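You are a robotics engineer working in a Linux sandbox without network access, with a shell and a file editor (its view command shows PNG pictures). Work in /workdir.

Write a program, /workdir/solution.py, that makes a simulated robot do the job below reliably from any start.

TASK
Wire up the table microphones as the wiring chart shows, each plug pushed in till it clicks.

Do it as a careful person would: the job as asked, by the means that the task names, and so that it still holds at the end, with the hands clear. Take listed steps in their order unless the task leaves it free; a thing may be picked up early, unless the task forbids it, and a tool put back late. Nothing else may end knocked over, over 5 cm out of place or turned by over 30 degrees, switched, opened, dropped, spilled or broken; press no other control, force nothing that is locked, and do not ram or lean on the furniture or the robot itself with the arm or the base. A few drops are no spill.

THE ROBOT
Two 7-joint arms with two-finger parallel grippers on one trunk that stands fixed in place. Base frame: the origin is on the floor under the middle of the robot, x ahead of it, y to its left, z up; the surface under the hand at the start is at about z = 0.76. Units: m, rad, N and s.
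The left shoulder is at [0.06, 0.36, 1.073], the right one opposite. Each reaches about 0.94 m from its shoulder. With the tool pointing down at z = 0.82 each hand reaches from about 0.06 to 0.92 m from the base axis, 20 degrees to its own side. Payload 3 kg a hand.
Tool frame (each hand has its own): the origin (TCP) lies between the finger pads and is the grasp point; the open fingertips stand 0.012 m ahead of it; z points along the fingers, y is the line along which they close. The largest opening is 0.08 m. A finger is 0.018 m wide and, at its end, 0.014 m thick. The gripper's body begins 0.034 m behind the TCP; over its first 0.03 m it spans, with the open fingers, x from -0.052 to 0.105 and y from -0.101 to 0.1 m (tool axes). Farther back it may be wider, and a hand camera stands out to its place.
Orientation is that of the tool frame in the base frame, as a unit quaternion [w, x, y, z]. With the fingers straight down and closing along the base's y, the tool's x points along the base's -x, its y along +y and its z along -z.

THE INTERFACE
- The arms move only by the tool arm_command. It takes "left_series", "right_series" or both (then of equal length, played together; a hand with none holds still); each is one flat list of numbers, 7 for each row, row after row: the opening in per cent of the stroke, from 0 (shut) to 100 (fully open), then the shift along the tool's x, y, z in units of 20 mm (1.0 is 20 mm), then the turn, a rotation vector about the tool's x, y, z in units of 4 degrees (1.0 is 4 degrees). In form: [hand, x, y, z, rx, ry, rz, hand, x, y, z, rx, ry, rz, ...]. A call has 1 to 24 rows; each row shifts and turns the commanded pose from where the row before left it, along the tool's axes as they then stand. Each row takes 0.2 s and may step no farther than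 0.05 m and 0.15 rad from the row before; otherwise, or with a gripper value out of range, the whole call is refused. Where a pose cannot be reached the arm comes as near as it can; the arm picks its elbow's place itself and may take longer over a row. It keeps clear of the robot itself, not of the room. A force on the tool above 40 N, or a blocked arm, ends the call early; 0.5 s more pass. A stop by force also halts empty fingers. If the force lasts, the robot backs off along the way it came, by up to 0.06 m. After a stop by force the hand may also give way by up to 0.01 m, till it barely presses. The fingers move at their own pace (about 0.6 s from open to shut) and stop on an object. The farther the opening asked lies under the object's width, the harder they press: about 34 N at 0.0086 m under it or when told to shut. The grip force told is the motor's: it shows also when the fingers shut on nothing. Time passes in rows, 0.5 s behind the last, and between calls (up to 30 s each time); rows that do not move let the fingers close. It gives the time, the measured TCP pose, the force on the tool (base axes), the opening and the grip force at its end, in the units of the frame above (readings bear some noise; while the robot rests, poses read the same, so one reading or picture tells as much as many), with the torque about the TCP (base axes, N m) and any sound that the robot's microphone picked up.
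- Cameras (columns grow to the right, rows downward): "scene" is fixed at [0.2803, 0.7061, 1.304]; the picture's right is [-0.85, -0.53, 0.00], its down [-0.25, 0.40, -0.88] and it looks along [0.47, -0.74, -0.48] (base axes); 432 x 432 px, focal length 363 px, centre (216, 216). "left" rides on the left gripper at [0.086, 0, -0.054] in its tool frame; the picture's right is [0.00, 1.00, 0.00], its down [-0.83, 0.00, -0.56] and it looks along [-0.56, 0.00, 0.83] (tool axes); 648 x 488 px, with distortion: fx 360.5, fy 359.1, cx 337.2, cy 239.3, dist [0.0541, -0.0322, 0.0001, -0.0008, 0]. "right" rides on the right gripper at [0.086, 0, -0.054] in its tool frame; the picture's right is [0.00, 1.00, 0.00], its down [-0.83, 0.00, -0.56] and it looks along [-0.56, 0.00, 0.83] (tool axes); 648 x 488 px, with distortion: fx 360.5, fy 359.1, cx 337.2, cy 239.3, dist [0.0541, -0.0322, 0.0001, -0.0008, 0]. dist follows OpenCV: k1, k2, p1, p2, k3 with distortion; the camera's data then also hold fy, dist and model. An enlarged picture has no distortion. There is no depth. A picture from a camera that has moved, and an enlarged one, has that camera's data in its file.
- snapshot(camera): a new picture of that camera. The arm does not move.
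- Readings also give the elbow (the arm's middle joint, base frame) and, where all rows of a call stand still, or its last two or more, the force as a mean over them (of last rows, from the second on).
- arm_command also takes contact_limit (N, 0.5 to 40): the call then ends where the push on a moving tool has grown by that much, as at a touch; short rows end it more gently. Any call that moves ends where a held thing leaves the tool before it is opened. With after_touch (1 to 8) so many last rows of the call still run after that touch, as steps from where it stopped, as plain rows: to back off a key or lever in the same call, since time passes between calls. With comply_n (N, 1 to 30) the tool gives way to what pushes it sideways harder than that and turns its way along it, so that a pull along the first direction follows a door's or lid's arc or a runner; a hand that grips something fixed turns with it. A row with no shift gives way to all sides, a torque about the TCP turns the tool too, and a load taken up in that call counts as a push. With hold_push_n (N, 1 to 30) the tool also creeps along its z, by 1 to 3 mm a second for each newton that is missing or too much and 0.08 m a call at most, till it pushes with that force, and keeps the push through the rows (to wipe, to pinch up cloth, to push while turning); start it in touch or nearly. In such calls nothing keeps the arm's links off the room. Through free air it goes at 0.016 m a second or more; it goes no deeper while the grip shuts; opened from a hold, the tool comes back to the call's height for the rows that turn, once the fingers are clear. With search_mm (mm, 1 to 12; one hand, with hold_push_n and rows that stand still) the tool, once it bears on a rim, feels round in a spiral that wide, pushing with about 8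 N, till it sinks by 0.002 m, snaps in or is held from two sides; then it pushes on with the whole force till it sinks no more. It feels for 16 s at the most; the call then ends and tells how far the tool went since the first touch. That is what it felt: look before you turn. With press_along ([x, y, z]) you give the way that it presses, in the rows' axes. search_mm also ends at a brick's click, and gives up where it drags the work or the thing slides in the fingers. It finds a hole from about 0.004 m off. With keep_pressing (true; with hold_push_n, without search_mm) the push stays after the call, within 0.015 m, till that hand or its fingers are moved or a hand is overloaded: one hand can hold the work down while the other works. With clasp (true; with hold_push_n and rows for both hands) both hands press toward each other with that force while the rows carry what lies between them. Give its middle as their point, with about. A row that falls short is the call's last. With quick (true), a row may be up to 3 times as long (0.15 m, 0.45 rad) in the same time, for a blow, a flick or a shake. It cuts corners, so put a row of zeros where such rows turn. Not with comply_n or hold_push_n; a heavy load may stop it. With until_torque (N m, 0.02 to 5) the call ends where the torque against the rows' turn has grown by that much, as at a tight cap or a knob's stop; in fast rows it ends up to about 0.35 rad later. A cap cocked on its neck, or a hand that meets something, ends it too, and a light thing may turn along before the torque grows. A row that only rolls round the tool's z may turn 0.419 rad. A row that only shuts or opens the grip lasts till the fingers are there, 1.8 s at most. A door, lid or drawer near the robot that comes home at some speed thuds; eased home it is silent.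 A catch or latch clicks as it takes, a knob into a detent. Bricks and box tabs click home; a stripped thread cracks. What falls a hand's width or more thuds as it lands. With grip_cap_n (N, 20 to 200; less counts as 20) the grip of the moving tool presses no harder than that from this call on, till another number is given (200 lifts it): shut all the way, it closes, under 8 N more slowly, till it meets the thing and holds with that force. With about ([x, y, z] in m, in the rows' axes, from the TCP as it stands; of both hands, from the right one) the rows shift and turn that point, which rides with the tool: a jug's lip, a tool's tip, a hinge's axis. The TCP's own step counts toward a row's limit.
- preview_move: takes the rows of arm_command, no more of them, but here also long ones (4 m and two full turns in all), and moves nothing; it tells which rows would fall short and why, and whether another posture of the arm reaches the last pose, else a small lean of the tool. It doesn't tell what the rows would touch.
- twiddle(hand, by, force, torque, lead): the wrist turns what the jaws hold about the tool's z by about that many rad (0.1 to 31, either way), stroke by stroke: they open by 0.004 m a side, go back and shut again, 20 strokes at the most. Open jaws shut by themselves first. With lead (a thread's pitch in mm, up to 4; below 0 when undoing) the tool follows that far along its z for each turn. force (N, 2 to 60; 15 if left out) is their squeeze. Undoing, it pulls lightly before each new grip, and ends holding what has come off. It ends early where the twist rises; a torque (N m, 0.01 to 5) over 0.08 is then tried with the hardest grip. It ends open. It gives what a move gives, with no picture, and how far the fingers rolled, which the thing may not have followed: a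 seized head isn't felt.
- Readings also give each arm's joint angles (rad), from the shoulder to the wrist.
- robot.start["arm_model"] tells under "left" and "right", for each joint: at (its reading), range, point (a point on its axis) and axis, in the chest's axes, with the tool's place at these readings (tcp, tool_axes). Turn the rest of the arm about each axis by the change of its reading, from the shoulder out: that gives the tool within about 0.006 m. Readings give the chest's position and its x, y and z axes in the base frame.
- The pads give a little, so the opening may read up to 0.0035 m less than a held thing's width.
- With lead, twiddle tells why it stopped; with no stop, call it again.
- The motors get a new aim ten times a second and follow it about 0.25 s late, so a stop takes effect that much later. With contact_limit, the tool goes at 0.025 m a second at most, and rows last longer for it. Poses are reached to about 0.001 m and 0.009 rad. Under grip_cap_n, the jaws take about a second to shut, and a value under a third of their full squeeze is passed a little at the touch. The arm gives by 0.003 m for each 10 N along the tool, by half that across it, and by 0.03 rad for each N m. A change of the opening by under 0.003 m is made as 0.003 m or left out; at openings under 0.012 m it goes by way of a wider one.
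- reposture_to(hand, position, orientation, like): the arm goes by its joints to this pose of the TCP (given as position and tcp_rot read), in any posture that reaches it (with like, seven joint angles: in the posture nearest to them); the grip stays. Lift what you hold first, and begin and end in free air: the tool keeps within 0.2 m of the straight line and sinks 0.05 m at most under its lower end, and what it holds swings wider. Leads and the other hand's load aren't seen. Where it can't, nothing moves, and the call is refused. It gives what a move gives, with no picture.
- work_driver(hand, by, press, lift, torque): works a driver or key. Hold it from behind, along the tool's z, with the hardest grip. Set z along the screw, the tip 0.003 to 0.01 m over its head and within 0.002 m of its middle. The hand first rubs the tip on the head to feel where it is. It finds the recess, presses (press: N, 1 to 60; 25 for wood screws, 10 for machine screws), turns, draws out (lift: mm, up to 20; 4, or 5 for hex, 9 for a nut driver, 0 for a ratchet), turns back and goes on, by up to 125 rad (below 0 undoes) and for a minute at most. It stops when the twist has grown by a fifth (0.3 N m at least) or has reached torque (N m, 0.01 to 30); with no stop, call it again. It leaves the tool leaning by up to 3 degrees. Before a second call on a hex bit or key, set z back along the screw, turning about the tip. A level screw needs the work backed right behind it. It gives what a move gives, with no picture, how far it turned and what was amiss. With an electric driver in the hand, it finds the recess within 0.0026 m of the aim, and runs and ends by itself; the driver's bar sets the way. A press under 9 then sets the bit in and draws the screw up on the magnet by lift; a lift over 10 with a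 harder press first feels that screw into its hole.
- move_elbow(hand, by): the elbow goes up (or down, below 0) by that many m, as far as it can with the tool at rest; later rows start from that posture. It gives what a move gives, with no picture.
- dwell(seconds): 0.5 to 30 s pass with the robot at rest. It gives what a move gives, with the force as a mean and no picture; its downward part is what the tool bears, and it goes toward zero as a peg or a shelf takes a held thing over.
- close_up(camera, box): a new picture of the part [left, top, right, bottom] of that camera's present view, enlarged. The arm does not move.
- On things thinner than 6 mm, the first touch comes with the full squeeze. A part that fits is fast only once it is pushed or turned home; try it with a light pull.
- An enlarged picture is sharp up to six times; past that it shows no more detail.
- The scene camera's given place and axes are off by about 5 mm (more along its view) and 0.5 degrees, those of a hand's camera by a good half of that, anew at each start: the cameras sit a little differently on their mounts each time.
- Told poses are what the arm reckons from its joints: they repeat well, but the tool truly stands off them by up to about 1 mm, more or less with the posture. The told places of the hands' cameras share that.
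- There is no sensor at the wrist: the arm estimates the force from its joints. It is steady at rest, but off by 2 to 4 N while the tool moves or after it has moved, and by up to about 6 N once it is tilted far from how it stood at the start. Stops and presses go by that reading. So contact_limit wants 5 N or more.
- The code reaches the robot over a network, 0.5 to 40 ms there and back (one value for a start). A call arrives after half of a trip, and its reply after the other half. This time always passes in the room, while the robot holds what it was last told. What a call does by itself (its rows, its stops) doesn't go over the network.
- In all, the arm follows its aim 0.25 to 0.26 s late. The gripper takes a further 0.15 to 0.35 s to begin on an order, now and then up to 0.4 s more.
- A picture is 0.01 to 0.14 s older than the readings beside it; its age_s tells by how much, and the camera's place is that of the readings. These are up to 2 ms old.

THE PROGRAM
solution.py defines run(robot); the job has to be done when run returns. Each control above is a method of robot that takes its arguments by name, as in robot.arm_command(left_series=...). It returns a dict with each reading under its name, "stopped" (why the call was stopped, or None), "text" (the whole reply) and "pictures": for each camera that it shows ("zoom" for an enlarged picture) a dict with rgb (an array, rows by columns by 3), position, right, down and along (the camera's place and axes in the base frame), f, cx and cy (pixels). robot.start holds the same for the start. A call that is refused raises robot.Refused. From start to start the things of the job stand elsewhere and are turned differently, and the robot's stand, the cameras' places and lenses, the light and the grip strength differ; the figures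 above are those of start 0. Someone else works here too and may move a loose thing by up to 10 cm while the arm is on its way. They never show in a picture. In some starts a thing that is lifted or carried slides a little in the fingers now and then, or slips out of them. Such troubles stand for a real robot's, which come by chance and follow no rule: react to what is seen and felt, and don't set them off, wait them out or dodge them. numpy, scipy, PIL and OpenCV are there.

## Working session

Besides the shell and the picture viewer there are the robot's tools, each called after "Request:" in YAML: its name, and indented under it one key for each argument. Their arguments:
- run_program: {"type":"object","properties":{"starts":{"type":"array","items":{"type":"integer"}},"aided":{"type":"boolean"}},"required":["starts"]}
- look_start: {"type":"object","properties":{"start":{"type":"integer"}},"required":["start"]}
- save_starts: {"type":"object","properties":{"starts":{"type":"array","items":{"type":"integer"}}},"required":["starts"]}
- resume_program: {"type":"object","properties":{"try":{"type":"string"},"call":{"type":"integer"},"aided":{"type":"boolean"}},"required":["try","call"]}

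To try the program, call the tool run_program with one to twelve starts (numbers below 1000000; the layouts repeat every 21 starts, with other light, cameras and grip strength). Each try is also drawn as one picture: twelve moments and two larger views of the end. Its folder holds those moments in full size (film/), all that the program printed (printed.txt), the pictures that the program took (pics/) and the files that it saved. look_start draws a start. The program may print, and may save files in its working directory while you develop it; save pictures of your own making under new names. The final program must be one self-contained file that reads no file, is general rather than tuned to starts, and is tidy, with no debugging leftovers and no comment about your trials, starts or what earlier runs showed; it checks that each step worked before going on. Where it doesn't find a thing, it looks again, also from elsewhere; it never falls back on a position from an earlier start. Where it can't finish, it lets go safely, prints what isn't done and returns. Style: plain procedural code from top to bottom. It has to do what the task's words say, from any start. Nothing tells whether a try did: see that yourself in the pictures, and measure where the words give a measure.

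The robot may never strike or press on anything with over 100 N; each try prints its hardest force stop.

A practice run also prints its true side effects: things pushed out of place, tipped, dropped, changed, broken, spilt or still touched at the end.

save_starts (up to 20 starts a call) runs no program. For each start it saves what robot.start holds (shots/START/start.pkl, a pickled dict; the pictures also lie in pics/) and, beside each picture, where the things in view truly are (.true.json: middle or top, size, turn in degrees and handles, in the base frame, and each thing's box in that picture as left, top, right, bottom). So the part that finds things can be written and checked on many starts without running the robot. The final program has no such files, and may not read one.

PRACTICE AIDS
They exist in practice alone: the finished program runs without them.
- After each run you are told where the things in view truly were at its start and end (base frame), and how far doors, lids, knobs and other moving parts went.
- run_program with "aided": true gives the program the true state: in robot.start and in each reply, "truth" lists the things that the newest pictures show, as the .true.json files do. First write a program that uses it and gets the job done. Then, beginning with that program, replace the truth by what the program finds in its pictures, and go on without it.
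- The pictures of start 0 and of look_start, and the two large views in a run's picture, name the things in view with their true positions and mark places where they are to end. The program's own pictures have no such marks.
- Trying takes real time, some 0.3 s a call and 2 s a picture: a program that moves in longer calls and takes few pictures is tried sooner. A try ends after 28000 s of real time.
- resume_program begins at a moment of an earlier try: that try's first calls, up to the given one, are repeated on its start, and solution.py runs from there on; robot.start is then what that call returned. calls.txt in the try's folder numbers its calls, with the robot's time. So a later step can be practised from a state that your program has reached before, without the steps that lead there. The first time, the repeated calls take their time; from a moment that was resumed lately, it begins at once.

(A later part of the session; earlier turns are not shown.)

```bash
cd /workdir && cat src/c_units.py src/d_leads.py
```

```text
# ---------------------------------------------------------------- units and their sockets

LOW_Z, HIGH_Z = 0.784, 0.840
# Each socket: its colour, how far left of its unit's middle it is, and its height.
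STACK_SOCKETS = {'control LINE': ('blue', -0.095, LOW_Z), 'control USB': ('white', -0.010, LOW_Z),
                 'control REC': ('red', 0.085, LOW_Z), 'call box USB': ('white', -0.056, HIGH_Z),
                 'recorder IN': ('red', 0.033, HIGH_Z)}
SEAT_SOCKETS = {'IN': ('blue', 0.032, LOW_Z), 'OUT': ('blue', -0.032, LOW_Z)}
STACK_SIZE, SEAT_SIZE = (0.130, 0.244, 0.114), (0.120, 0.116, 0.0545)
PLATE_HOLE = {'blue': (0.0148, 0.0112), 'white': (0.0134, 0.0058), 'red': (0.0055, 0.0055)}


def colour_level(rgb, colour):
    red, green, blue = np.moveaxis(rgb, -1, 0)
    if colour == 'blue':
        return np.maximum(blue - np.maximum(red, (red + green) / 2), 0)
    if colour == 'red':
        return np.maximum(red - 1.75 * green + 0.25 * blue, 0)
    return np.minimum(np.minimum(red, green), blue)


def plate_pattern(colour, across, up, soft):
    """How strongly a socket's plate shows its colour at these offsets from its middle."""
    def box(width, height):
        return (np.clip((width / 2 - np.abs(across)) / soft + 0.5, 0, 1)
                * np.clip((height / 2 - np.abs(up)) / soft + 0.5, 0, 1))
    face = 0.65 if colour == 'white' else 0.0
    return face + (1 - face) * box(0.022, 0.017) - box(*PLATE_HOLE[colour])


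def plate_map(view, colour, places):
    """How well a plate fits the picture at each of these places."""
    level = blur(colour_level(view['rgb'], colour), 0.8)
    across, up = (a.ravel() for a in np.meshgrid(np.array([-13, -9, -4.5, 0, 4.5, 9, 13]) / 1000,
                                                 np.array([-10.5, -7, -2, 2, 7, 10.5]) / 1000))
    pattern = plate_pattern(colour, across, up, 0.002)
    pattern = (pattern - pattern.mean()) / np.linalg.norm(pattern - pattern.mean())
    middle = project(view, places)
    rise = project(view, places + 0.01 * UP) - middle
    best = np.zeros(places.shape[:-1])
    for heading in (-20, 0, 20):
        side = project(view, places + 0.01 * leftward(heading)) - middle
        values = np.stack([sample(level, middle + 100 * (a * side + u * rise)) for a, u in zip(across, up)], -1)
        values -= values.mean(-1, keepdims=True)
        best = np.maximum(best, values @ pattern / np.sqrt((values ** 2).sum(-1) + 300))
    return best * sample(clear_of_fingers(view), middle)


def find_plates(views, colour):
    """Low sockets of a colour, from left to right."""
    x, y = np.meshgrid(np.arange(0.68, 0.92, 0.002), np.arange(-0.80, 0.50, 0.0015), indexing='ij')
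    places = np.dstack([x, y, np.full_like(x, LOW_Z)])
    fit = np.max([plate_map(view, colour, places) for view in views], axis=0)
    peaks = (fit == ndimage.maximum_filter(fit, size=(41, 41))) & (fit > 0.72)
    return sorted(places[peaks], key=lambda place: -place[1])


def make_unit(place, heading, size, sockets):
    return {'place': at_height(place, TABLE_Z), 'heading': heading, 'size': size, 'sockets': sockets}


def unit_of(socket):
    return next(unit for unit in state['units'].values() if socket in unit['sockets'])


def socket_place(unit, name):
    _, left, z = unit['sockets'][name]
    return at_height(unit['place'] + left * leftward(unit['heading']), z)


def find_units(views):
    """The stack of control unit, call box and recorder, and the four seats; None unless all are seen."""
    blues = find_plates(views, 'blue')
    span = STACK_SOCKETS['control REC'][1] - STACK_SOCKETS['control LINE'][1]
    pairs = [(red, blue) for red in find_plates(views, 'red') for blue in blues
             if red[1] > blue[1] and abs(np.linalg.norm(red - blue) - span) < 0.010]
    if not pairs:
        return None
    rec, line = pairs[0]
    heading = heading_of(rec - line) - 90
    units = {'stack': make_unit(line - STACK_SOCKETS['control LINE'][1] * leftward(heading), heading,
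                                STACK_SIZE, STACK_SOCKETS)}
    rest = [blue for blue in blues if blue[1] < line[1]]
    while len(rest) > 1:
        left = rest.pop(0)
        if abs(np.linalg.norm(left - rest[0]) - 2 * SEAT_SOCKETS['IN'][1]) < 0.011:
            right, name = rest.pop(0), f'seat {len(units)}'
            units[name] = make_unit((left + right) / 2, heading_of(left - right) - 90, SEAT_SIZE,
                                    {f'{name} {port}': socket for port, socket in SEAT_SOCKETS.items()})
    return units if len(units) == 5 else None


def plate_ray(view, unit, name, within=0.007):
    """The direction in which the picture shows a socket's middle, or None."""
    colour, place, left = unit['sockets'][name][0], socket_place(unit, name), leftward(unit['heading'])
    grain, reach = 0.00025, int(within / 0.00025)
    across, up = np.meshgrid(np.arange(-54 - reach, 55 + reach) * grain, np.arange(-42 - reach, 43 + reach) * grain)
    pixels = project(view, place + across[..., None] * left + up[..., None] * UP)
    if sample(clear_of_fingers(view), pixels[reach:-reach, reach:-reach]).min() < 0.5:
        return None
    pattern = plate_pattern(colour, across, up, 0.0008)[reach:-reach, reach:-reach]
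    fit = cv2.matchTemplate(sample(colour_level(view['rgb'], colour), pixels), pattern.astype(np.float32),
                            cv2.TM_CCOEFF_NORMED)
    if fit.max() < 0.7:
        return None
    crest = np.maximum(fit - fit.max() + 0.03, 0)
    row, column = np.array(ndimage.center_of_mass(crest)) - reach
    ray = place + grain * (column * left + row * UP) - view['origin']
    return ray / np.linalg.norm(ray)


def fit_unit(unit, views):
    """Moves a unit to where the pictures show its sockets; returns the sightings."""
    def misses(x, sightings):
        trial = {**unit, 'place': at_height(x, TABLE_Z), 'heading': 1000 * x[2]}
        offsets = [np.cross(socket_place(trial, name) + x[3] * UP - view['origin'], ray) for name, view, ray in sightings]
        return 1000 * np.append(np.ravel(offsets), 0.5 * x[3])

    for _ in range(2):
        sightings = [(name, view, plate_ray(view, unit, name)) for name in unit['sockets'] for view in views]
        sightings = [sighting for sighting in sightings if sighting[2] is not None]
        if len({name for name, _, _ in sightings}) < 2:
            break
        x = least_squares(misses, [*unit['place'][:2], unit['heading'] / 1000, 0], args=(sightings,),
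                          x_scale=1e-3, loss='soft_l1').x
        unit.update(place=at_height(x, TABLE_Z), heading=1000 * x[2], rise=x[3])
    return sightings


def face_heading(view, unit):
    """A unit's heading, from the edge that its light face makes with the table."""
    turn, back, left = np.meshgrid(np.arange(-15, 15.1, 0.25), np.arange(-0.008, 0.0081, 0.0004),
                                   np.linspace(-0.45, 0.45, 40) * unit['size'][1], indexing='ij')
    heading = np.radians(unit['heading'] + turn)
    edge = (unit['place'] + back[..., None] * ahead(unit['heading'])
            + left[..., None] * np.stack([-np.sin(heading), np.cos(heading), 0 * heading], -1))
    level = np.log(blur(colour_level(view['rgb'], 'white'), 1.0) + 20)
    above, below = project(view, edge + 0.001 * UP), project(view, edge - 0.001 * UP)
    step = np.clip(sample(level, above) - sample(level, below), 0, 1) * sample(clear_of_fingers(view), below)
    return unit['heading'] + turn.flat[step.mean(-1).argmax() * turn.shape[-1]]


# ---------------------------------------------------------------- plugs and cords

PLUG_Z, CORD_Z, CORD_LENGTH = 0.7665, 0.7630, 0.284
BODY_LENGTH, BODY_HEIGHT, BOOT_LENGTH = 0.026, 0.013, 0.010
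BODY_WIDTH = {'blue': 0.016, 'white': 0.016, 'red': 0.013}
TIP_LENGTH = {'blue': 0.013, 'white': 0.009, 'red': 0.014}
FULL_LEVEL = {'blue': 60.0, 'white': 110.0, 'red': 60.0}
MAP_CORNER, MAP_END, MAP_GRAIN = np.array([0.48, -0.80]), np.array([0.92, 0.70]), 0.001


def plug_in(socket, short_by=0.0):
    """The plug as it stands in a socket."""
    unit = unit_of(socket)
    return {'colour': unit['sockets'][socket][0], 'heading': unit['heading'], 'socket': socket,
            'place': socket_place(unit, socket) - (BODY_LENGTH / 2 + short_by) * ahead(unit['heading'])}


def boot_end(plug):
    return plug['place'] - (BODY_LENGTH / 2 + BOOT_LENGTH) * ahead(plug['heading'])


def obstacles():
    """The units and the plugs in them as boxes: middle, axes and half sizes."""
    boxes = [(unit['place'] + unit['size'][0] / 2 * ahead(unit['heading']), level_axes(unit['heading']),
              np.array(unit['size']) * [0.5, 0.5, 1]) for unit in state['units'].values()]
    for plug in map(plug_in, state['wired']):
        boxes.append((plug['place'] - BOOT_LENGTH / 2 * ahead(plug['heading']), level_axes(plug['heading']),
                      np.array([0.020, 0.012, 0.009])))
    return boxes


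def box_corners(half):
    return np.array([[x, y, z] for x in (-1, 1) for y in (-1, 1) for z in (-1, 1)]) * half


def mark_colours(view):
    """Adds to a picture from above how much each colour stands out in narrow things on the table."""
    view['free'] = clear_of_fingers(view)
    for middle, axes, half in obstacles():
        corners = middle + box_corners(half) @ axes.T
        corners[:, 2] = np.maximum(corners[:, 2], TABLE_Z + 0.012)
        if abs(middle[1] - view['origin'][1]) < 0.5:
            cv2.fillConvexPoly(view['free'], cv2.convexHull(project(view, corners).astype(np.int32)), 0)
    for colour, full in FULL_LEVEL.items():
        level = blur(colour_level(view['rgb'], colour), 0.7)
        view[colour] = cv2.morphologyEx(level, cv2.MORPH_TOPHAT, np.ones((41, 41), np.uint8)) / full
    return view


def map_table(views):
    """Maps from above of how strongly the nearest picture shows each colour, and of the wide things among them.

    The lamps' reflections are white too, but they move with the camera: white has to show in two pictures.
    """
    x, y = np.meshgrid(*(np.arange(a, b, MAP_GRAIN) for a, b in zip(MAP_CORNER, MAP_END)), indexing='ij')
    places = np.dstack([x, y, np.full_like(x, PLUG_Z - 0.002)])
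    pixels = [project(view, places) for view in views]
    distances = [np.where(sample(view['free'], seen) > 0.99, np.linalg.norm(places - view['origin'], axis=-1), 9)
                 for view, seen in zip(views, pixels)]
    order = np.argsort(distances + [0 * x + 5], axis=0)[:2]
    table = {}
    for colour in FULL_LEVEL:
        levels = np.array([sample(view[colour], seen) for view, seen in zip(views, pixels)] + [0 * x], np.float32)
        first, second = np.take_along_axis(levels, order, 0)
        table[colour] = np.where(order[1] < len(views), np.minimum(first, second), first) if colour == 'white' else first
        table['wide', colour] = cv2.morphologyEx(table[colour], cv2.MORPH_OPEN,
                                                 cv2.getStructuringElement(cv2.MORPH_ELLIPSE, (9, 9)))
    table['cords'] = np.minimum(np.max([table[colour] for colour in FULL_LEVEL], axis=0), 1)
    table['plugs'] = np.minimum(np.max([table['wide', colour] for colour in FULL_LEVEL], axis=0), 1)
    return table


def map_at(layer, places):
    return sample(state['table'][layer], (places[..., 1::-1] - MAP_CORNER[::-1]) / MAP_GRAIN)


def plug_pattern(colour):
    """Points round a plug, along it and across, and how much of its colour each should show."""
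    along, across = (a.ravel() for a in np.meshgrid(np.arange(-0.039, 0.034, 0.002), np.arange(-0.014, 0.0141, 0.002)))
    width = np.select([along > BODY_LENGTH / 2, along > -BODY_LENGTH / 2, along > -BODY_LENGTH / 2 - BOOT_LENGTH],
                      [-1, BODY_WIDTH[colour] + 0.001, 0.008], 0.005)
    shown = np.clip((width / 2 - np.abs(across)) / 0.003 + 0.5, 0, 1)
    if colour == 'white':
        shown[(along > BODY_LENGTH / 2) & (along < BODY_LENGTH / 2 + TIP_LENGTH[colour]) & (np.abs(across) < 0.007)] = 0.5
    return along, across, (shown - shown.mean()) / np.linalg.norm(shown - shown.mean())


def find_plugs(colour):
    """What looks like a plug of this colour on the table, best seen first."""
    along, across, pattern = plug_pattern(colour)

    def best_fit(place, heading, shifts, turns):
        x, y, turn = (a.reshape(-1, 1) for a in np.meshgrid(place[0] + shifts, place[1] + shifts, heading + turns))
        cos, sin = np.cos(np.radians(turn)), np.sin(np.radians(turn))
        values = map_at(colour, np.stack([x + along * cos - across * sin, y + along * sin + across * cos], -1))
        values -= values.mean(1, keepdims=True)
        fit = values @ pattern / np.sqrt((values ** 2).sum(1) + 0.004 * len(pattern))
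        return (x.flat[fit.argmax()], y.flat[fit.argmax()]), turn.flat[fit.argmax()], fit.max()

    wide = blur(state['table']['wide', colour], 4)
    wide[:int((TABLE_EDGE_X - 0.015 - MAP_CORNER[0]) / MAP_GRAIN)] = 0
    found = []
    for cell in np.argwhere((wide == ndimage.maximum_filter(wide, 13)) & (wide > 0.25)):
        place, heading, fit = best_fit(MAP_CORNER + MAP_GRAIN * cell, 0, np.arange(-0.009, 0.01, 0.003), np.arange(0, 360, 10))
        if fit > 0.55:
            place, heading, fit = best_fit(place, heading, np.arange(-0.003, 0.0031, 0.00075), np.arange(-9, 10, 1.5))
            found.append({'colour': colour, 'place': at_height(place, PLUG_Z), 'heading': wrap(heading), 'fit': fit})
    plugs = []
    for plug in sorted(found, key=lambda plug: -plug['fit']):
        if plug['fit'] > 0.65 and all(np.linalg.norm(plug['place'] - other['place']) > 0.015 for other in plugs):
            plugs.append(plug)
    return plugs[:12]


def follow_cord(plug):
    """The likeliest ways of the cord that leaves a plug: for each length near a cord's, points, last headings and costs."""
    step, turns = 0.005, np.arange(-24, 25, 6)
    ways, headings, costs = boot_end(plug)[None, None, :2], np.array([plug['heading'] + 180.0]), np.zeros(1)
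    ends = []
    for length in np.arange(step, CORD_LENGTH + 0.03, step):
        parent, turn = np.repeat(np.arange(len(costs)), len(turns)), np.tile(turns, len(costs))
        headings = headings[parent] + turn
        points = ways[parent, -1] + step * np.column_stack([np.cos(np.radians(headings)), np.sin(np.radians(headings))])
        # A cord that leaves a socket hangs in the air at first, and shows a little off its place.
        unsure = 'socket' in plug and length < 0.03
        costs = costs[parent] + (turn / 20) ** 2 + np.clip(1 - map_at(plug['colour'], points), 0, 0.1 if unsure else 1)
        order = np.argsort(costs)
        cells = np.round(points[order] / 0.002) @ [1e3, 1e6] + headings[order] % 360 // 12
        keep = order[np.sort(np.unique(cells, return_index=True)[1])[:900]]
        ways, headings, costs = np.concatenate([ways[parent[keep]], points[keep, None]], 1), headings[keep], costs[keep]
        if length > CORD_LENGTH - 0.03:
            ends.append((ways, headings, costs + ((length - CORD_LENGTH) / 0.008) ** 2))
    return ends


def best_way(cord, other=None):
    """The cost and the points of a cord's likeliest way, to another plug if one is given."""
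    best = (np.inf, None)
    for ways, headings, costs in cord:
        if other:
            costs = (costs + np.linalg.norm(ways[:, -1] - boot_end(other)[:2], axis=1) / 0.002
                     + (wrap(headings - other['heading']) / 20) ** 2)
        if costs.min() < best[0]:
            best = (costs.min(), ways[costs.argmin()])
    return best


def pairings(plugs, costs, limit):
    """All ways to pair off these plugs, with their cost; two plugs that are left over cost as much as the limit."""
    if not plugs:
        return [(0.0, [])]
    first, *rest = plugs
    ways = [(cost + limit / 2, pairs) for cost, pairs in pairings(rest, costs, limit)]
    for other in rest:
        if costs[first, other] < limit:
            ways += [(cost + costs[first, other], pairs + [(first, other)])
                     for cost, pairs in pairings([plug for plug in rest if plug != other], costs, limit)]
    return ways


def find_leads(colour, socket=None, limit=36):
    """The loose leads of a colour, or the one that hangs from a socket.

    Each has its two plugs, its cord's points, and by how much this pairing beats any other.
    """
    plugs = ([plug_in(socket)] if socket else []) + find_plugs(colour)
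    cords = [follow_cord(plug) for plug in plugs]
    ways = [[best_way(cord, plug) for plug in plugs] for cord in cords]
    costs = np.array([[cost for cost, _ in row] for row in ways]).reshape(len(plugs), len(plugs))
    doubt = np.array([40 * max(0.85 - plug.get('fit', 1), 0) for plug in plugs])
    costs = np.minimum(costs, costs.T) + doubt + doubt[:, None]
    (least, pairs), *others = sorted(pairings(list(range(len(plugs))), costs, limit))
    leads = [{'plugs': (plugs[a], plugs[b]), 'cord': min(ways[a][b], ways[b][a], key=lambda way: way[0])[1],
              'margin': next(cost for cost, rival in others if (a, b) not in rival) - least, 'cost': costs[a, b]}
             for a, b in pairs]
    return [lead for lead in leads if lead['plugs'][0].get('socket') == socket]


def fit_plug(view, plug, spans):
    """Moves a plug till its outline fits a close picture.

    Spans: how far it may be off along, across and up (m), in heading and in pitch (degrees).
    """
    corners = box_corners(np.array([BODY_LENGTH, BODY_WIDTH[plug['colour']], BODY_HEIGHT]) / 2)
    axes, chance = level_axes(plug['heading']), np.random.default_rng(0)

    def outlines(changes):
        turns = Rotation.from_euler('ZY', changes[:, 3:] * [1, -1], degrees=True).as_matrix()
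        return project(view, plug['place'] + (changes[:, None, :3] + corners @ turns.transpose(0, 2, 1)) @ axes.T)

    level = blur(colour_level(view['rgb'], plug['colour']), 1.0)
    near = project(view, plug['place'] + chance.uniform(-0.012, 0.012, (400, 3)) * [1, 1, 0])
    level = np.minimum(level / max(0.8 * np.percentile(sample(level, near), 85), 0.5 * FULL_LEVEL[plug['colour']]), 1)
    best, spans = np.zeros(5), np.array(spans, float)
    for shrink, reach in ((1, 5.0), (0.5, 3.5), (0.25, 2.5), (0.15, 2.0), (0.08, 2.0)):
        changes = np.clip(best + shrink * spans * chance.uniform(-1, 1, (2000, 5)), -spans, spans)
        hull = cv2.convexHull(outlines(best[None])[0].astype(np.float32), returnPoints=False).ravel()
        begin = outlines(changes)[:, hull]
        run = np.roll(begin, -1, 1) - begin
        length = np.linalg.norm(run, axis=-1)
        outward = (np.stack([run[..., 1], -run[..., 0]], -1) / length[..., None])[:, :, None]
        edge = begin[:, :, None] + run[:, :, None] * np.linspace(0.06, 0.94, 9)[:, None]
        soft = blur(level, reach / 2.5)
        step = (sample(soft, edge - reach * outward) - sample(soft, edge + reach * outward)).mean(-1)
        fit = (step * length).sum(1) / length.sum(1)
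        best = changes[np.argsort(-fit)[:15]].mean(0)
    return {**plug, 'place': plug['place'] + axes @ best[:3], 'heading': plug['heading'] + best[3],
            'pitch': best[4], 'fit': fit.max()}
```

```bash
cd /workdir && cat src/e_moves.py src/g_plan.py dev/dbg.py
```

```text
# ---------------------------------------------------------------- moving and looking

TRAVEL_Z, CARRY_Z = 0.90, 0.82
# Points on a hand in its tool frame: fingers, body, the nose on its front and the camera behind.
HAND_OUTLINE = np.array(
    [(x, y, z) for x in (-0.009, 0.009) for y, z in ((-0.045, -0.025), (-0.028, 0.012), (0, 0.012), (0.028, 0.012), (0.045, -0.025))]
    + [(x, y, z) for y in np.linspace(-0.101, 0.101, 15) for x, z in ((-0.017, -0.034), (0.017, -0.034), (-0.03, -0.07), (0.03, -0.07))]
    + [(-0.052, y, -0.046) for y in (-0.01, 0.01)]
    + [(x, y, z) for y in (-0.02, 0, 0.02) for x, z in ((0.08, -0.034), (0.105, -0.064), (0.06, -0.06))])
STATIONS = {'left': (0.37, 0.19, 0.01), 'right': (0.0, -0.25, -0.50)}


def hand_room(point, *angles):
    """The least distance between a hand in this stance and the obstacles; below 0 where they overlap."""
    outline = point + HAND_OUTLINE @ tool_axes(*angles).T
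    middles, axes, halves = state['obstacles']
    outside = np.abs((outline - middles[:, None]) @ axes) - halves[:, None]
    return (np.linalg.norm(np.maximum(outside, 0), axis=-1) + np.minimum(outside.max(-1), 0)).min()


def way_room(stances):
    return min(hand_room(*between(*ends, share)) for ends in zip(stances, stances[1:]) for share in np.linspace(0, 1, 16))


def note_obstacles():
    state['obstacles'] = [np.array(column) for column in zip(*obstacles())]


def travel(hand, point, heading, tilt, roll=0.0):
    """Takes an empty hand to a stance, over the top of whatever is between; the other one stands aside."""
    if state['working'] not in (None, hand):
        park(state['working'])
    state['working'] = hand
    here = stance(hand)
    there = (point, wrist_heading(hand, point, heading), tilt, roll)
    level = max(TRAVEL_Z, min(here[0][2], point[2]))
    stances = [there]
    if here[0][2] < level - 0.005:
        stances.insert(0, (at_height(here[0], level), *here[1:]))
    if point[2] < level - 0.005:
        stances.insert(-1, (at_height(point, level), *there[1:]))
    return go(hand, stances)


def park(hand):
    state['working'] = None
    travel(hand, np.array([0.36, 0.36 * SIDE[hand], 0.98]), 0, 0)
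    state['working'] = None


def survey_units():
    """Finds all units; where one is missed, looks again from other places."""
    views = []
    park('left')
    for x, z, aside in ((0.62, 0.925, 0.0), (0.58, 0.95, 0.10), (0.65, 0.91, -0.10)):
        for hand, stops in (('right', (-0.52, -0.25)), ('left', (0.0, 0.26))):
            seen = []
            for y in stops:
                travel(hand, np.array([x, y + aside, z]), 0, 22)
                seen.append(look(hand))
            calibrate(hand, seen + [state['first view'][hand]])
            views += seen
        state['units'] = find_units(views)
        if state['units']:
            for unit in state['units'].values():
                fit_unit(unit, views)
            note_obstacles()
            for view in views: dbg_keep(view, 'unit')
            return True
    return False


def scan_table(hands, aside=0.0):
    """Maps the table in front of these hands."""
    views = []
    for hand in sorted(hands, key=lambda hand: hand != state['working']):
        state['opening'][hand] = 0.08
        stops = STATIONS[hand]
        for y in stops if stance(hand)[0][1] > np.mean(stops) else stops[::-1]:
            travel(hand, np.array([0.655, y + aside * SIDE[hand], 1.0]), 0, -18)
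            view = look(hand)
            dbg_keep(view, 'over')
            views.append(mark_colours(view))
    state['table'] = map_table(views)


def measure_socket(hand, socket):
    """Looks at a socket from close by and moves its unit to what is seen; tells whether it was found."""
    unit = unit_of(socket)
    for back, aside in ((0.05, 0.0), (0.07, 0.02), (0.06, -0.03)):
        travel(hand, socket_place(unit, socket) + level_axes(unit['heading']) @ [-back, aside, 0.07], unit['heading'], 20)
        view = look(hand)
        dbg_keep(view, 'socket')
        ray = plate_ray(view, unit, socket, 0.022)
        if ray is not None:
            was = dict(unit)
            for _ in range(2):
                mouth = view['origin'] + ray * (unit['sockets'][socket][2] - view['origin'][2]) / ray[2]
                unit['place'] = unit['place'] + mouth - socket_place(unit, socket)
                unit['heading'] = face_heading(view, unit)
                unit['place'] = unit['place'] + mouth - socket_place(unit, socket)
                finer = plate_ray(view, unit, socket, 0.004)
                ray = ray if finer is None else finer
            note_obstacles()
            dbg('  socket', socket, hand, 'moved', 1000 * (mouth - socket_place(was, socket))[:2], 'turned', unit['heading'] - was['heading'])
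            return True
    return False


# ---------------------------------------------------------------- choosing the next step

def crowding(plug, grip):
    """How much lies where the fingers and the camera come down for this grip."""
    tilt, _, back, lift, _ = grip
    axes = level_axes(plug['heading'])

    def most(layer, along, across):
        patch = np.stack(np.meshgrid(along, np.append(across, -across), 0.0), -1)
        return map_at(layer, plug['place'] + patch @ axes.T).max()

    fingers = np.linspace(-0.006, 0.012, 6) - back, np.linspace(0.015, 0.028, 6)
    camera = np.linspace(-0.125, -0.075, 9) - back, np.linspace(0.003, 0.024, 4)
    return (4 * most('plugs', *fingers) + (0.7 if lift > 0.005 else 2) * most('cords', *fingers)
            + (2 * most('plugs', *camera) if tilt > 25 else 0))


def under_loop(plug):
    """Whether a plug lies where the cord between two wired sockets hangs."""
    for pair in CHART:
        if all(socket in state['wired'] for socket in pair):
            one, two = (plug_in(socket)['place'] for socket in pair)
            if min(one[1], two[1]) - 0.025 < plug['place'][1] < max(one[1], two[1]) + 0.025 and plug['place'][0] > (one[0] + two[0]) / 2 - 0.155:
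                return True
    return False


def socket_costs(socket):
    """The hands and grips that can put a plug into a socket, each with a cost for being cramped there."""
    plug = plug_in(socket, 0.0 if socket in STACK_SOCKETS else 0.006)
    costs = {}
    for grip in GRIPS:
        there = grip_stance(plug, grip)[:3]
        for hand in SIDE:
            if hand_room(*there) > -0.004 and reaches(hand, *there):
                costs[hand, grip] = max(0.006 - hand_room(*there), 0) / (0.008 if socket in STACK_SOCKETS else 0.003)
    return costs


def cheapest_grip(plug, allowed):
    """Cost, hand and grip of the best way to take a plug, out of the allowed hands and grips."""
    options = [(np.inf, None, None)]
    for grip in GRIPS:
        there = grip_stance(plug, grip)
        hands = [hand for hand in SIDE if (hand, grip) in allowed and reaches(hand, *there)]
        room = hand_room(*there) if hands else 0
        if room > 0.002:
            failures = sum(np.linalg.norm(place - plug['place']) < 0.012 and (1 + (failed == grip)) for place, failed in state['failed'] if failed)
            cost = grip[4] + crowding(plug, grip) + max(0.006 - room, 0) / 0.004 + 3.5 * failures + 2 * under_loop(plug)
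            options += [(cost + allowed[hand, grip] + 0.3 * (hand != state['working']), hand, grip) for hand in hands]
    return min(options, key=lambda option: option[0])


def trailed(plug, ends):
    """Where a lead's loose plug comes to lie when the other end of its cord is taken along these places."""
    place, heading = plug['place'], plug['heading']
    for begin, end in zip(ends, ends[1:]):
        for share in np.linspace(0.2, 1, 5):
            away = at_height(place - begin - share * (end - begin), 0)
            pulled = np.linalg.norm(away) - (CORD_LENGTH + 0.015)
            if pulled > 0:
                place = place - pulled * away / np.linalg.norm(away)
                heading += wrap(heading_of(away) - heading) * min(pulled / 0.05, 1)
    return {**plug, 'place': place, 'heading': heading}


def plug_steps(plugs, pair, allowed):
    """The ways to put one of a lead's plugs into one of the pair's open sockets: cost, plug, socket, hand and grip."""
    steps = []
    for plug, other in (plugs, plugs[::-1]):
        for socket, partner in (pair, pair[::-1]):
            if 'socket' in plug or socket in state['wired'] or (plug_in(socket)['place'][2] > LOW_Z and partner not in state['wired']):
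                continue
            cost, hand, grip = cheapest_grip(plug, allowed[socket])
            if 'socket' not in other and cost < np.inf:
                home = plug_in(socket)
                bend = home['place'] - 0.06 * ahead(home['heading'])
                span = np.linalg.norm((other['place'] - bend)[:2])
                bend += 0.04 * (bend - other['place']) / span
                rest = trailed(other, [boot_end(plug), bend])
                crossed = (rest['place'][1] - home['place'][1]) * (plug_in(partner)['place'][1] - home['place'][1]) < 0
                doubled = (other['place'] - plug['place']) @ (other['place'] - home['place']) < 0
                cost += (25 * max(0.24 - span, 0) + 4 * max(span - 0.28, 0) + 2 * crossed + 8 * doubled
                         + min(cheapest_grip(rest, allowed[partner])[0], 2.5 + cheapest_grip(rest, allowed[None])[0], 8))
            steps.append((cost, plug, socket, hand, grip))
    return steps


def best_place(plug, other, hand, grip, pair, allowed):
    """Where to lay a plug so that its lead is easiest to plug in from there: cost and the plug as it would lie."""
    options = [(np.inf, plug)]
    for x in np.arange(0.585, 0.73, 0.028):
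        for y in plug['place'][1] + np.arange(-0.24, 0.25, 0.04):
            place = np.array([x, y, PLUG_Z])
            if 'socket' in other:
                rest, away = other, place - (other['place'] - 0.07 * ahead(other['heading']))
                fits = 0.13 < np.linalg.norm(away[:2]) < 0.235
            else:
                rest = trailed(other, [boot_end(plug), place])
                away = place - rest['place']
                fits = np.linalg.norm(away) > 0.26
            moved = {**plug, 'place': place, 'heading': heading_of(away)}
            there = grip_stance(moved, grip)[:3]
            if fits and -0.66 < y < 0.56 and np.linalg.norm(place - plug['place']) > 0.03 and reaches(hand, *there) and hand_room(*there) > 0.006:
                patch = place + np.stack(np.meshgrid(*[np.linspace(-1, 1, 13)] * 2, 0), -1) * [0.03, 0.018, 0] @ level_axes(moved['heading']).T
                under = 2 * map_at('cords', patch[4:-4]).max() + 15 * map_at('plugs', patch).max()
                after = min(step[0] for step in plug_steps((moved, rest), pair, allowed))
                options.append((after + under + 3 * np.linalg.norm(place - plug['place']), moved))
    return min(options, key=lambda option: option[0])


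# ---------------------------------------------------------------- the job

CHART = [('control LINE', 'seat 1 IN'), ('seat 1 OUT', 'seat 2 IN'), ('seat 2 OUT', 'seat 3 IN'),
         ('seat 3 OUT', 'seat 4 IN'), ('control USB', 'call box USB'), ('control REC', 'recorder IN')]


def note_wired(socket):
    state['wired'].append(socket)
    if not state['clicked']:
        state['unlatched'].append(socket)
    note_obstacles()


def plug_up(plug, other, socket, hand, grip, pair, allowed):
    """Takes a plug from the table to a socket; one that won't go in is laid down again."""
    if not measure_socket(hand, socket):
        dbg('  socket not seen')
        state['clicked'] = False
        if socket not in STACK_SOCKETS and squeeze_home(socket):
            note_wired(socket)
        return
    held = pick_up(hand, plug, grip)
    if not held:
        state['failed'].append((plug['place'], grip))
    elif insert(held, socket):
        let_go(hand, held['colour'])
        dbg_front(hand, socket)
        if state['clicked'] or squeeze_home(socket):
            note_wired(socket)
    elif still_holds(held):
        lay_down(held, best_place(plug, other, hand, grip, pair, allowed)[1])
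    else:
        let_go(hand, held['colour'])


def next_step(leads, pair):
    """Plugs in the easiest plug; where none is easy, moves one to a better place first."""
    allowed = {socket: socket_costs(socket) for socket in pair}
    allowed[None] = {(hand, grip): 0.0 for hand in SIDE for grip in GRIPS[:4]}
    steps = [(np.inf, None)]
    for lead in leads:
        # Leads that lie near the units go first, before wired cords come to hang over them.
        lead['rank'] = 12 * (0.75 - lead['cord'][:, 0].mean()) if len(leads) > 1 else 0.0
        unsure = 6 * ('socket' in lead['plugs'][0] and lead['margin'] < 3)
        for cost, plug, socket, hand, grip in plug_steps(lead['plugs'], pair, allowed):
            other = next(other for other in lead['plugs'] if other is not plug)
            steps.append((cost + lead['rank'] + unsure, plug_up, plug, other, socket, hand, grip, pair, allowed))
    if min(step[0] for step in steps) > 4:
        for lead in leads:
            for plug, other in (lead['plugs'], lead['plugs'][::-1]):
                cost, hand, grip = (np.inf, None, None) if 'socket' in plug else cheapest_grip(plug, allowed[None])
                if cost + lead['rank'] + 3 < min(step[0] for step in steps):
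                    after, moved = best_place(plug, other, hand, grip, pair, allowed)
                    steps.append((cost + lead['rank'] + 3 + state['moves'] + after, move_plug, plug, hand, grip, moved))
            stroke = best_stroke(lead)
            if stroke:
                steps.append((12 + lead['rank'] + 2 * state['moves'], rake, *stroke))
    cost, step, *details = min(steps, key=lambda step: step[0])
    dbg(' step', step and step.__name__, 'cost', cost, [(d['place'][:2], d['heading']) if isinstance(d, dict) else d for d in details[:5]], 'of', sorted(round(float(s[0]), 1) for s in steps)[:6])
    if step:
        state['moves'] += step is not plug_up
        step(*details)


def move_plug(plug, hand, grip, moved):
    held = pick_up(hand, plug, grip)
    if held:
        lay_down(held, moved)
    else:
        state['failed'].append((plug['place'], grip))


def wire(pair):
    """Joins two sockets with a lead, looking at the table anew before every step."""
    colour = plug_in(pair[0])['colour']
    state['moves'], misses = 0, 0
    for _ in range(12):
        done = [socket for socket in pair if socket in state['wired']]
        if len(done) == 2 or misses > 2:
            break
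        scan_table(SIDE if misses else ['left' if pair[0] in STACK_SOCKETS else 'right'], 0.07 * (misses > 1))
        leads = find_leads(colour, *done, limit=36 + 18 * misses)
        dbg('SCAN', pair, done, [(round(float(l['cost'])), round(float(l['margin']))) for l in leads])
        misses = 0 if leads else misses + 1
        if leads:
            next_step(leads, pair)


def run(robot):
    start(robot)
    if survey_units():
        for pair in CHART:
            wire(pair)
    dbg_end()
    for hand in SIDE:
        park(hand)
    missing = [socket for pair in CHART for socket in pair if socket not in state['wired'] or socket in state['unlatched']]
    print('Not plugged in: ' + ', '.join(missing) if missing else 'All leads are plugged in.')

import pickle
DBG = {'n': 0}
np.set_printoptions(precision=4, suppress=True, linewidth=200)
def dbg(*a):
    def f(x):
        if isinstance(x, (float, np.floating)): return round(float(x), 3 if abs(x) < 1 else 1) if abs(x) > 0.03 else round(float(x), 4)
        if isinstance(x, np.ndarray): return [f(y) for y in x]
        if isinstance(x, (tuple, list)): return [f(y) for y in x]
        return x
    with open('log.txt', 'a') as o: print(f"[{state['now']['t']:.0f}|{DBG['n']}|c{DBG.get('calls', 0)}]", *[f(x) for x in a], file=o)
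def dbg_keep(view, tag):
    DBG['n'] += 1
    v = dict(view); v['rgb'] = view['rgb'].astype(np.uint8); v['truth'] = state['now'].get('truth'); v['t'] = state['now']['t']
    v['units'] = state.get('units'); v['wired'] = list(state.get('wired', [])); v['held'] = DBG.get('held')
    v['state'] = {k: state[k] for k in ('heading', 'opening', 'mount', 'working', 'failed', 'moves') if k in state}; v['calls'] = DBG.get('calls', 0)
    pickle.dump(v, open(f"v{DBG['n']:03d}_{tag}.pkl", 'wb'))
def dbg_look(hand, tag):
    v = look(hand); dbg_keep(v, tag); return v
def dbg_end():
    dbg('END', len(state['wired']))
    if state.get('units'):
        for hand, stops in (('left', (0.26, 0.0)), ('right', (-0.25, -0.52))):
            for y in stops: travel(hand, np.array([0.62, y, 0.925]), 0, 22); dbg_look(hand, 'end')
def V(*a): return np.array(a, float)
_call = call
def call(name, **arguments):
    DBG['calls'] = DBG.get('calls', 0) + 1
    return _call(name, **arguments)
def dbg_front(hand, socket):
    if socket not in STACK_SOCKETS: dbg_look(hand, 'front')
```

```bash
cd /workdir && cat src/f_plug.py
```

```text
# ---------------------------------------------------------------- handling a plug

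# A grip: the hand's tilt and roll, how far behind the body's middle it takes a plug, how far
# the fingertips stay over the table, and how much it is disliked.
GRIPS = [(20, 0, 0.005, 0.0055, 0.0), (10, 0, 0.004, 0.0055, 0.2), (10, 10, 0.004, 0.006, 1.0),
         (10, -10, 0.004, 0.006, 1.0), (30, 0, 0.011, 0.004, 0.6), (30, 0, 0.015, 0.002, 1.2)]
# Where a plug is tried at its socket: how far left of and above the place that was seen.
TRIES = [(0, 0), (0, -0.001), (0, 0.001), (0.001, 0), (-0.001, 0), (0, -0.0023), (0, 0.0023)]
# In a squeeze: how far beside the plug's axis the fingers are, and how far the seat's top is over the lower one.
SQUEEZE_ASIDE, SQUEEZE_RISE = 0.0138, TABLE_Z + SEAT_SIZE[2] - LOW_Z - 0.001


def grip_stance(plug, grip):
    tilt, roll, back, lift, _ = grip
    rise = lift + 0.012 * np.cos(np.radians(tilt)) + 0.009 * np.sin(np.radians(tilt)) - BODY_HEIGHT / 2
    return plug['place'] + tool_axes(plug['heading'], 0, roll) @ [back, 0, -rise], plug['heading'], tilt, roll


def holding_stance(held, plug):
    """Where the hand stands when the plug that it holds lies like this one."""
    point = plug['place'] - tool_axes(plug['heading'], held['tilt']) @ held['middle']
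    return point, wrist_heading(held['hand'], point, plug['heading']), held['tilt'], 0.0


def still_holds(held):
    return state['now'][held['hand'] + '_opening'] > held['width'] - 0.003


def let_go(hand, colour):
    set_fingers(hand, BODY_WIDTH[colour] + 0.012)
    shift(hand, 0.04 * UP)


def pick_up(hand, plug, grip):
    """Takes a plug off the table; gives how it sits in the hand, or None."""
    colour = plug['colour']
    state['opening'][hand] = BODY_WIDTH[colour] + 0.012
    point, *angles = grip_stance(plug, grip)
    travel(hand, point + 0.05 * UP, *angles)
    view = look(hand)
    dbg_keep(view, 'hover')
    seen = fit_plug(view, plug, (0.011, 0.011, 0, 14, 0))
    dbg('  hover', hand, colour, 'fit', seen['fit'], 1000 * (seen['place'] - plug['place'])[:2], seen['heading'] - plug['heading'])
    point, heading, *angles = grip_stance(seen, grip)
    angles = wrist_heading(hand, point, heading), *angles
    if seen['fit'] < 0.3 or hand_room(point, *angles) < 0:
        return None
    go(hand, [(point + 0.02 * UP, *angles)], 0.02)
    touched = go(hand, [(point, *angles)], 0.005, contact_limit=9)['stopped']
    if not touched and settle(hand, point, *angles):
        set_fingers(hand, 0.0)
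        point, axes = tool_pose(hand)
        middle = axes.T @ (seen['place'] + (0.0013 if grip[1] else 0) * UP - point)
        held = {'hand': hand, 'colour': colour, 'middle': middle * [1, 0, 1], 'tilt': stance(hand)[2],
                'width': state['now'][hand + '_opening']}
        dbg('  gripped', held['width'], 1000 * middle, stance(hand), force_on(hand))
        if -0.0035 < held['width'] - BODY_WIDTH[colour] < 0.001:
            shift(hand, (CARRY_Z - point[2]) * UP)
            DBG['held'] = held; dbg_look(hand, 'lifted')
            if still_holds(held):
                return held
    let_go(hand, colour)
    return None


def carry(held, plug):
    """Takes the held plug to this place, round or over whatever is between; tells whether it arrived."""
    hand = held['hand']
    here, there = stance(hand), holding_stance(held, plug)
    ways = []
    for level, back in ((CARRY_Z, 0), (CARRY_Z, 0.02), (CARRY_Z, 0.05), (0.87, 0), (TRAVEL_Z, 0)):
        lifted = (at_height(here[0], max(level, here[0][2])), *here[1:])
        over = (at_height(there[0], max(level, there[0][2])), *there[1:])
        turned = [((lifted[0] + over[0]) / 2 - [back, 0, 0], *there[1:])] if back else []
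        ways.append([here, lifted, *turned, over, there])
    need = min(0.008, hand_room(*here) - 0.001, hand_room(*there) - 0.001)
    way = next((way for way in ways if way_room(way) >= need), ways[-1])
    dbg('  carry way', [w is way for w in ways].index(True), way_room(way))
    return not go(hand, way[1:], 0.025)['stopped'] and still_holds(held)


def lay_down(held, plug):
    if carry(held, {**plug, 'place': plug['place'] + 0.02 * UP}):
        shift(held['hand'], -0.019 * UP, 0.005, contact_limit=7)
    let_go(held['hand'], held['colour'])


def depth_in(held, socket):
    """How far the held plug's tip is past a socket's mouth."""
    point, axes = tool_pose(held['hand'])
    touching = plug_in(socket, TIP_LENGTH[held['colour']])
    return (point + axes @ held['middle'] - touching['place']) @ ahead(touching['heading'])


def ease_off(hand, inward):
    """Takes the push off a hand, whose arm has given under it."""
    shift(hand, 0.0002 * min(force_on(hand) @ inward, 0) * inward)


def push_home(held, socket):
    """Pushes the held plug till it clicks, with less force than would move the stack."""
    hand, inward = held['hand'], ahead(unit_of(socket)['heading'])
    # A tilted hand gives way upward under a push, which would cock the plug in its socket.
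    rise = 0.000075 * np.sin(np.radians(2 * held['tilt']))
    push = allowed_for = 0.0
    for _ in range(12):
        if state['clicked'] or push > 26 or depth_in(held, socket) > TIP_LENGTH[held['colour']] + 0.004:
            break
        stopped = shift(hand, 0.002 * inward - rise * (push - allowed_for) * UP, 0.001)['stopped']
        allowed_for, push = push, -force_on(hand) @ inward
        dbg('     push', 1000 * depth_in(held, socket), push, state['clicked'])
        if stopped:
            break
    ease_off(hand, inward)


def insert(held, socket):
    """Feels the held plug into a socket; tells whether it went in.  In the stack it has then clicked home too."""
    hand, length, axes = held['hand'], TIP_LENGTH[held['colour']], level_axes(unit_of(socket)['heading'])
    inward, rim = axes[:, 0], 0.0
    if not carry(held, plug_in(socket, length + 0.025)):
        return False
    dbg_look(hand, 'before')
    state['clicked'] = False
    for left, up in TRIES:
        before = plug_in(socket, length + 0.004)
        before['place'] += axes @ [0, left, up]
        if not (still_holds(held) and settle(hand, *holding_stance(held, before))):
            break
        shift(hand, (0.004 + length) * inward, 0.001, contact_limit=7)
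        depth = depth_in(held, socket)
        dbg('   touch', 1000 * depth, 1000 * left, 1000 * up, np.round(force_on(hand) @ axes, 1), state['clicked'])
        if socket in STACK_SOCKETS and depth > -0.0005:
            push_home(held, socket)
        elif socket not in STACK_SOCKETS and depth > rim + 0.0027:
            if depth < 0.0055:
                shift(hand, 0.004 * inward, 0.001)
                dbg('   deeper', 1000 * depth_in(held, socket), np.round(force_on(hand) @ axes, 1))
            ease_off(hand, inward)
            unit_of(socket)['place'] = unit_of(socket)['place'] + left * axes[:, 1]
            return True
        if state['clicked']:
            return True
        rim = max(rim, depth)
        shift(hand, -(depth_in(held, socket) + 0.005) * inward, 0.003)
    shift(hand, -0.025 * inward, 0.005)
    return False


def squeeze_stance(plug, aside, step):
    """A hand set across a seat's face, and its opening, after so many steps of a squeeze.

    One fingertip is beside the plug's boot, the other on the seat's top.
    """
    axes = level_axes(plug['heading'])
    low = plug['place'] + axes @ [-0.0175 + 0.0022 * step, aside, 0.001]
    high = plug['place'] + axes @ [0.0565 - 0.0016 * step, aside, 0.001 + SQUEEZE_RISE]
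    angles = plug['heading'] + 90, 0, -np.degrees(np.arcsin(SQUEEZE_RISE / np.linalg.norm(high - low)))
    return ((low + high) / 2 - 0.012 * tool_axes(*angles)[:, 2], *angles), np.linalg.norm(high - low)


def see_started(hand, plug, side):
    """Looks at a plug that stands in a seat; gives it as if it stood straight and how far its tail is left of that, or None."""
    axes = level_axes(plug['heading'])
    there, state['opening'][hand] = squeeze_stance(plug, side * SQUEEZE_ASIDE, 0)
    travel(hand, there[0] + 0.045 * UP, *there[1:])
    view = look(hand)
    dbg_keep(view, 'side')
    seen = fit_plug(view, plug, (0.012, 0.007, 0, 11, 0))
    along, left, _ = (seen['place'] - plug['place']) @ axes
    lean = np.sin(np.radians(seen['heading'] - plug['heading']))
    mouth = left + (BODY_LENGTH / 2 + 0.005) * lean
    dbg('  side', hand, 'fit', seen['fit'], 1000 * along, 1000 * mouth, seen['heading'] - plug['heading'])
    if seen['fit'] < 0.25:
        return None
    return {**plug, 'place': plug['place'] + axes @ [along, mouth - np.clip(mouth, -0.0012, 0.0012), 0]}, -(BODY_LENGTH + 0.005) * lean


def squeeze(hand, plug, side, tail, press):
    """Draws a started plug in with one finger, while the other bears on the seat's top with this force."""
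    aside = side * (SQUEEZE_ASIDE + min(side * tail, 0))
    wide, _ = squeeze_stance(plug, side * (SQUEEZE_ASIDE + 0.003 + max(1.6 * side * tail, 0)), 0)
    there, _ = squeeze_stance(plug, aside, 0)
    go(hand, [(wide[0] + 0.03 * UP, *wide[1:]), (wide[0] + 0.003 * UP, *wide[1:])], 0.012)
    settle(hand, there[0] + 0.003 * UP, *there[1:])
    unloaded = force_on(hand)[2]
    shift(hand, -0.007 * UP, 0.003)
    for _ in range(5):
        missing = press - (force_on(hand)[2] - unloaded)
        if missing < 1.5:
            break
        shift(hand, -min(missing / 1800, 0.004) * UP, 0.003)
    for step in range(1, 11):
        later, opening = squeeze_stance(plug, aside, step)
        stopped = play(hand, [row_between(opening, there, later), row_between(opening, later, later)])['stopped']
        there = later
        point, axes = tool_pose(hand)
        fingertip = point + axes @ [0, state['now'][hand + '_opening'] / 2, 0.012]
        dbg('    ', step, np.round(1000 * (fingertip - plug['place']) @ level_axes(plug['heading']), 1), np.round(force_on(hand) @ level_axes(plug['heading']), 1), state['now'][hand + '_grasp_force'], 'SNAP' if state['clicked'] else '')
        if state['clicked'] or stopped or (fingertip - plug['place']) @ ahead(plug['heading']) > -0.002:
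            break
    set_fingers(hand, state['now'][hand + '_opening'] + 0.006)
    shift(hand, 0.05 * UP)


def squeeze_home(socket):
    """Squeezes a started plug home in a seat, which would slide away from a plain push.

    Tells whether a plug is seen in the socket.
    """
    plug, inner = plug_in(socket, 0.006), -np.sign(unit_of(socket)['sockets'][socket][1])
    there, _ = squeeze_stance(plug, inner * SQUEEZE_ASIDE, 0)
    hand = min(SIDE, key=lambda hand: (not reaches(hand, *there), hand != state['working']))
    for press in (11, 14, 17, 17):
        if state['clicked']:
            break
        seen = see_started(hand, plug, inner)
        if not seen:
            return False
        plug, tail = seen
        # The finger goes on the side that the plug leans to, and so sets it straight.
        outer, _ = squeeze_stance(plug, -inner * (SQUEEZE_ASIDE + 0.008), 0)
        side = -inner if inner * tail < -0.001 and hand_room(outer[0] + 0.01 * UP, *outer[1:]) > 0.003 else inner
        dbg('   squeeze', 'inner' if side == inner else 'OUTER', 1000 * tail * side)
        squeeze(hand, plug, side, tail, press)
    return True


def best_stroke(lead):
    """How to draw a lead's cord aside with shut fingers, so that a loose plug comes to lie better: hand, begin and end."""
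    cord = np.column_stack([lead['cord'], np.full(len(lead['cord']), TABLE_Z + 0.0155)])
    loose = [plug['place'] for plug in lead['plugs'] if 'socket' not in plug]
    fixed = [plug['place'] for plug in lead['plugs'] if 'socket' in plug]
    strokes = [(np.inf, None)]
    for before, spot, after in zip(cord[2::2], cord[4::2], cord[6::2]):
        for across in (leftward(heading_of(after - before)), leftward(heading_of(before - after))):
            begin = spot - (0.014 + 0.006 * abs(across[1])) * across
            end = begin + np.clip(begin[0] - 0.62, 0.06, 0.10) * across
            if end[0] < TABLE_EDGE_X + 0.035 or any(np.linalg.norm(end - place) > CORD_LENGTH - 0.03 for place in fixed):
                continue
            hands = [hand for hand in SIDE if reaches(hand, begin, 0, 20) and reaches(hand, end, 0, 20)]
            if hands and min(hand_room(begin, 0, 20), hand_room(end, 0, 20)) > 0.003:
                cost = (20 * (abs(end[0] - 0.64) - abs(spot[0] - 0.64))
                        + 10 * abs(min(np.linalg.norm(spot - place) for place in loose) - 0.07)
                        + 3 * map_at('plugs', np.linspace(begin, end, 12)).max() + map_at('cords', begin[None])[0]
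                        + sum(np.linalg.norm(place - begin) < 0.025 for place, grip in state['failed'] if not grip))
                strokes.append((cost, (hands[0], begin, end)))
    return min(strokes, key=lambda stroke: stroke[0])[1]


def rake(hand, begin, end):
    state['failed'].append((begin, None))
    state['opening'][hand] = 0.0
    travel(hand, begin + 0.02 * UP, 0, 20)
    if not shift(hand, -0.02 * UP, 0.004, contact_limit=9)['stopped']:
        shift(hand, end - begin, 0.005, contact_limit=9)
    shift(hand, 0.04 * UP)
```

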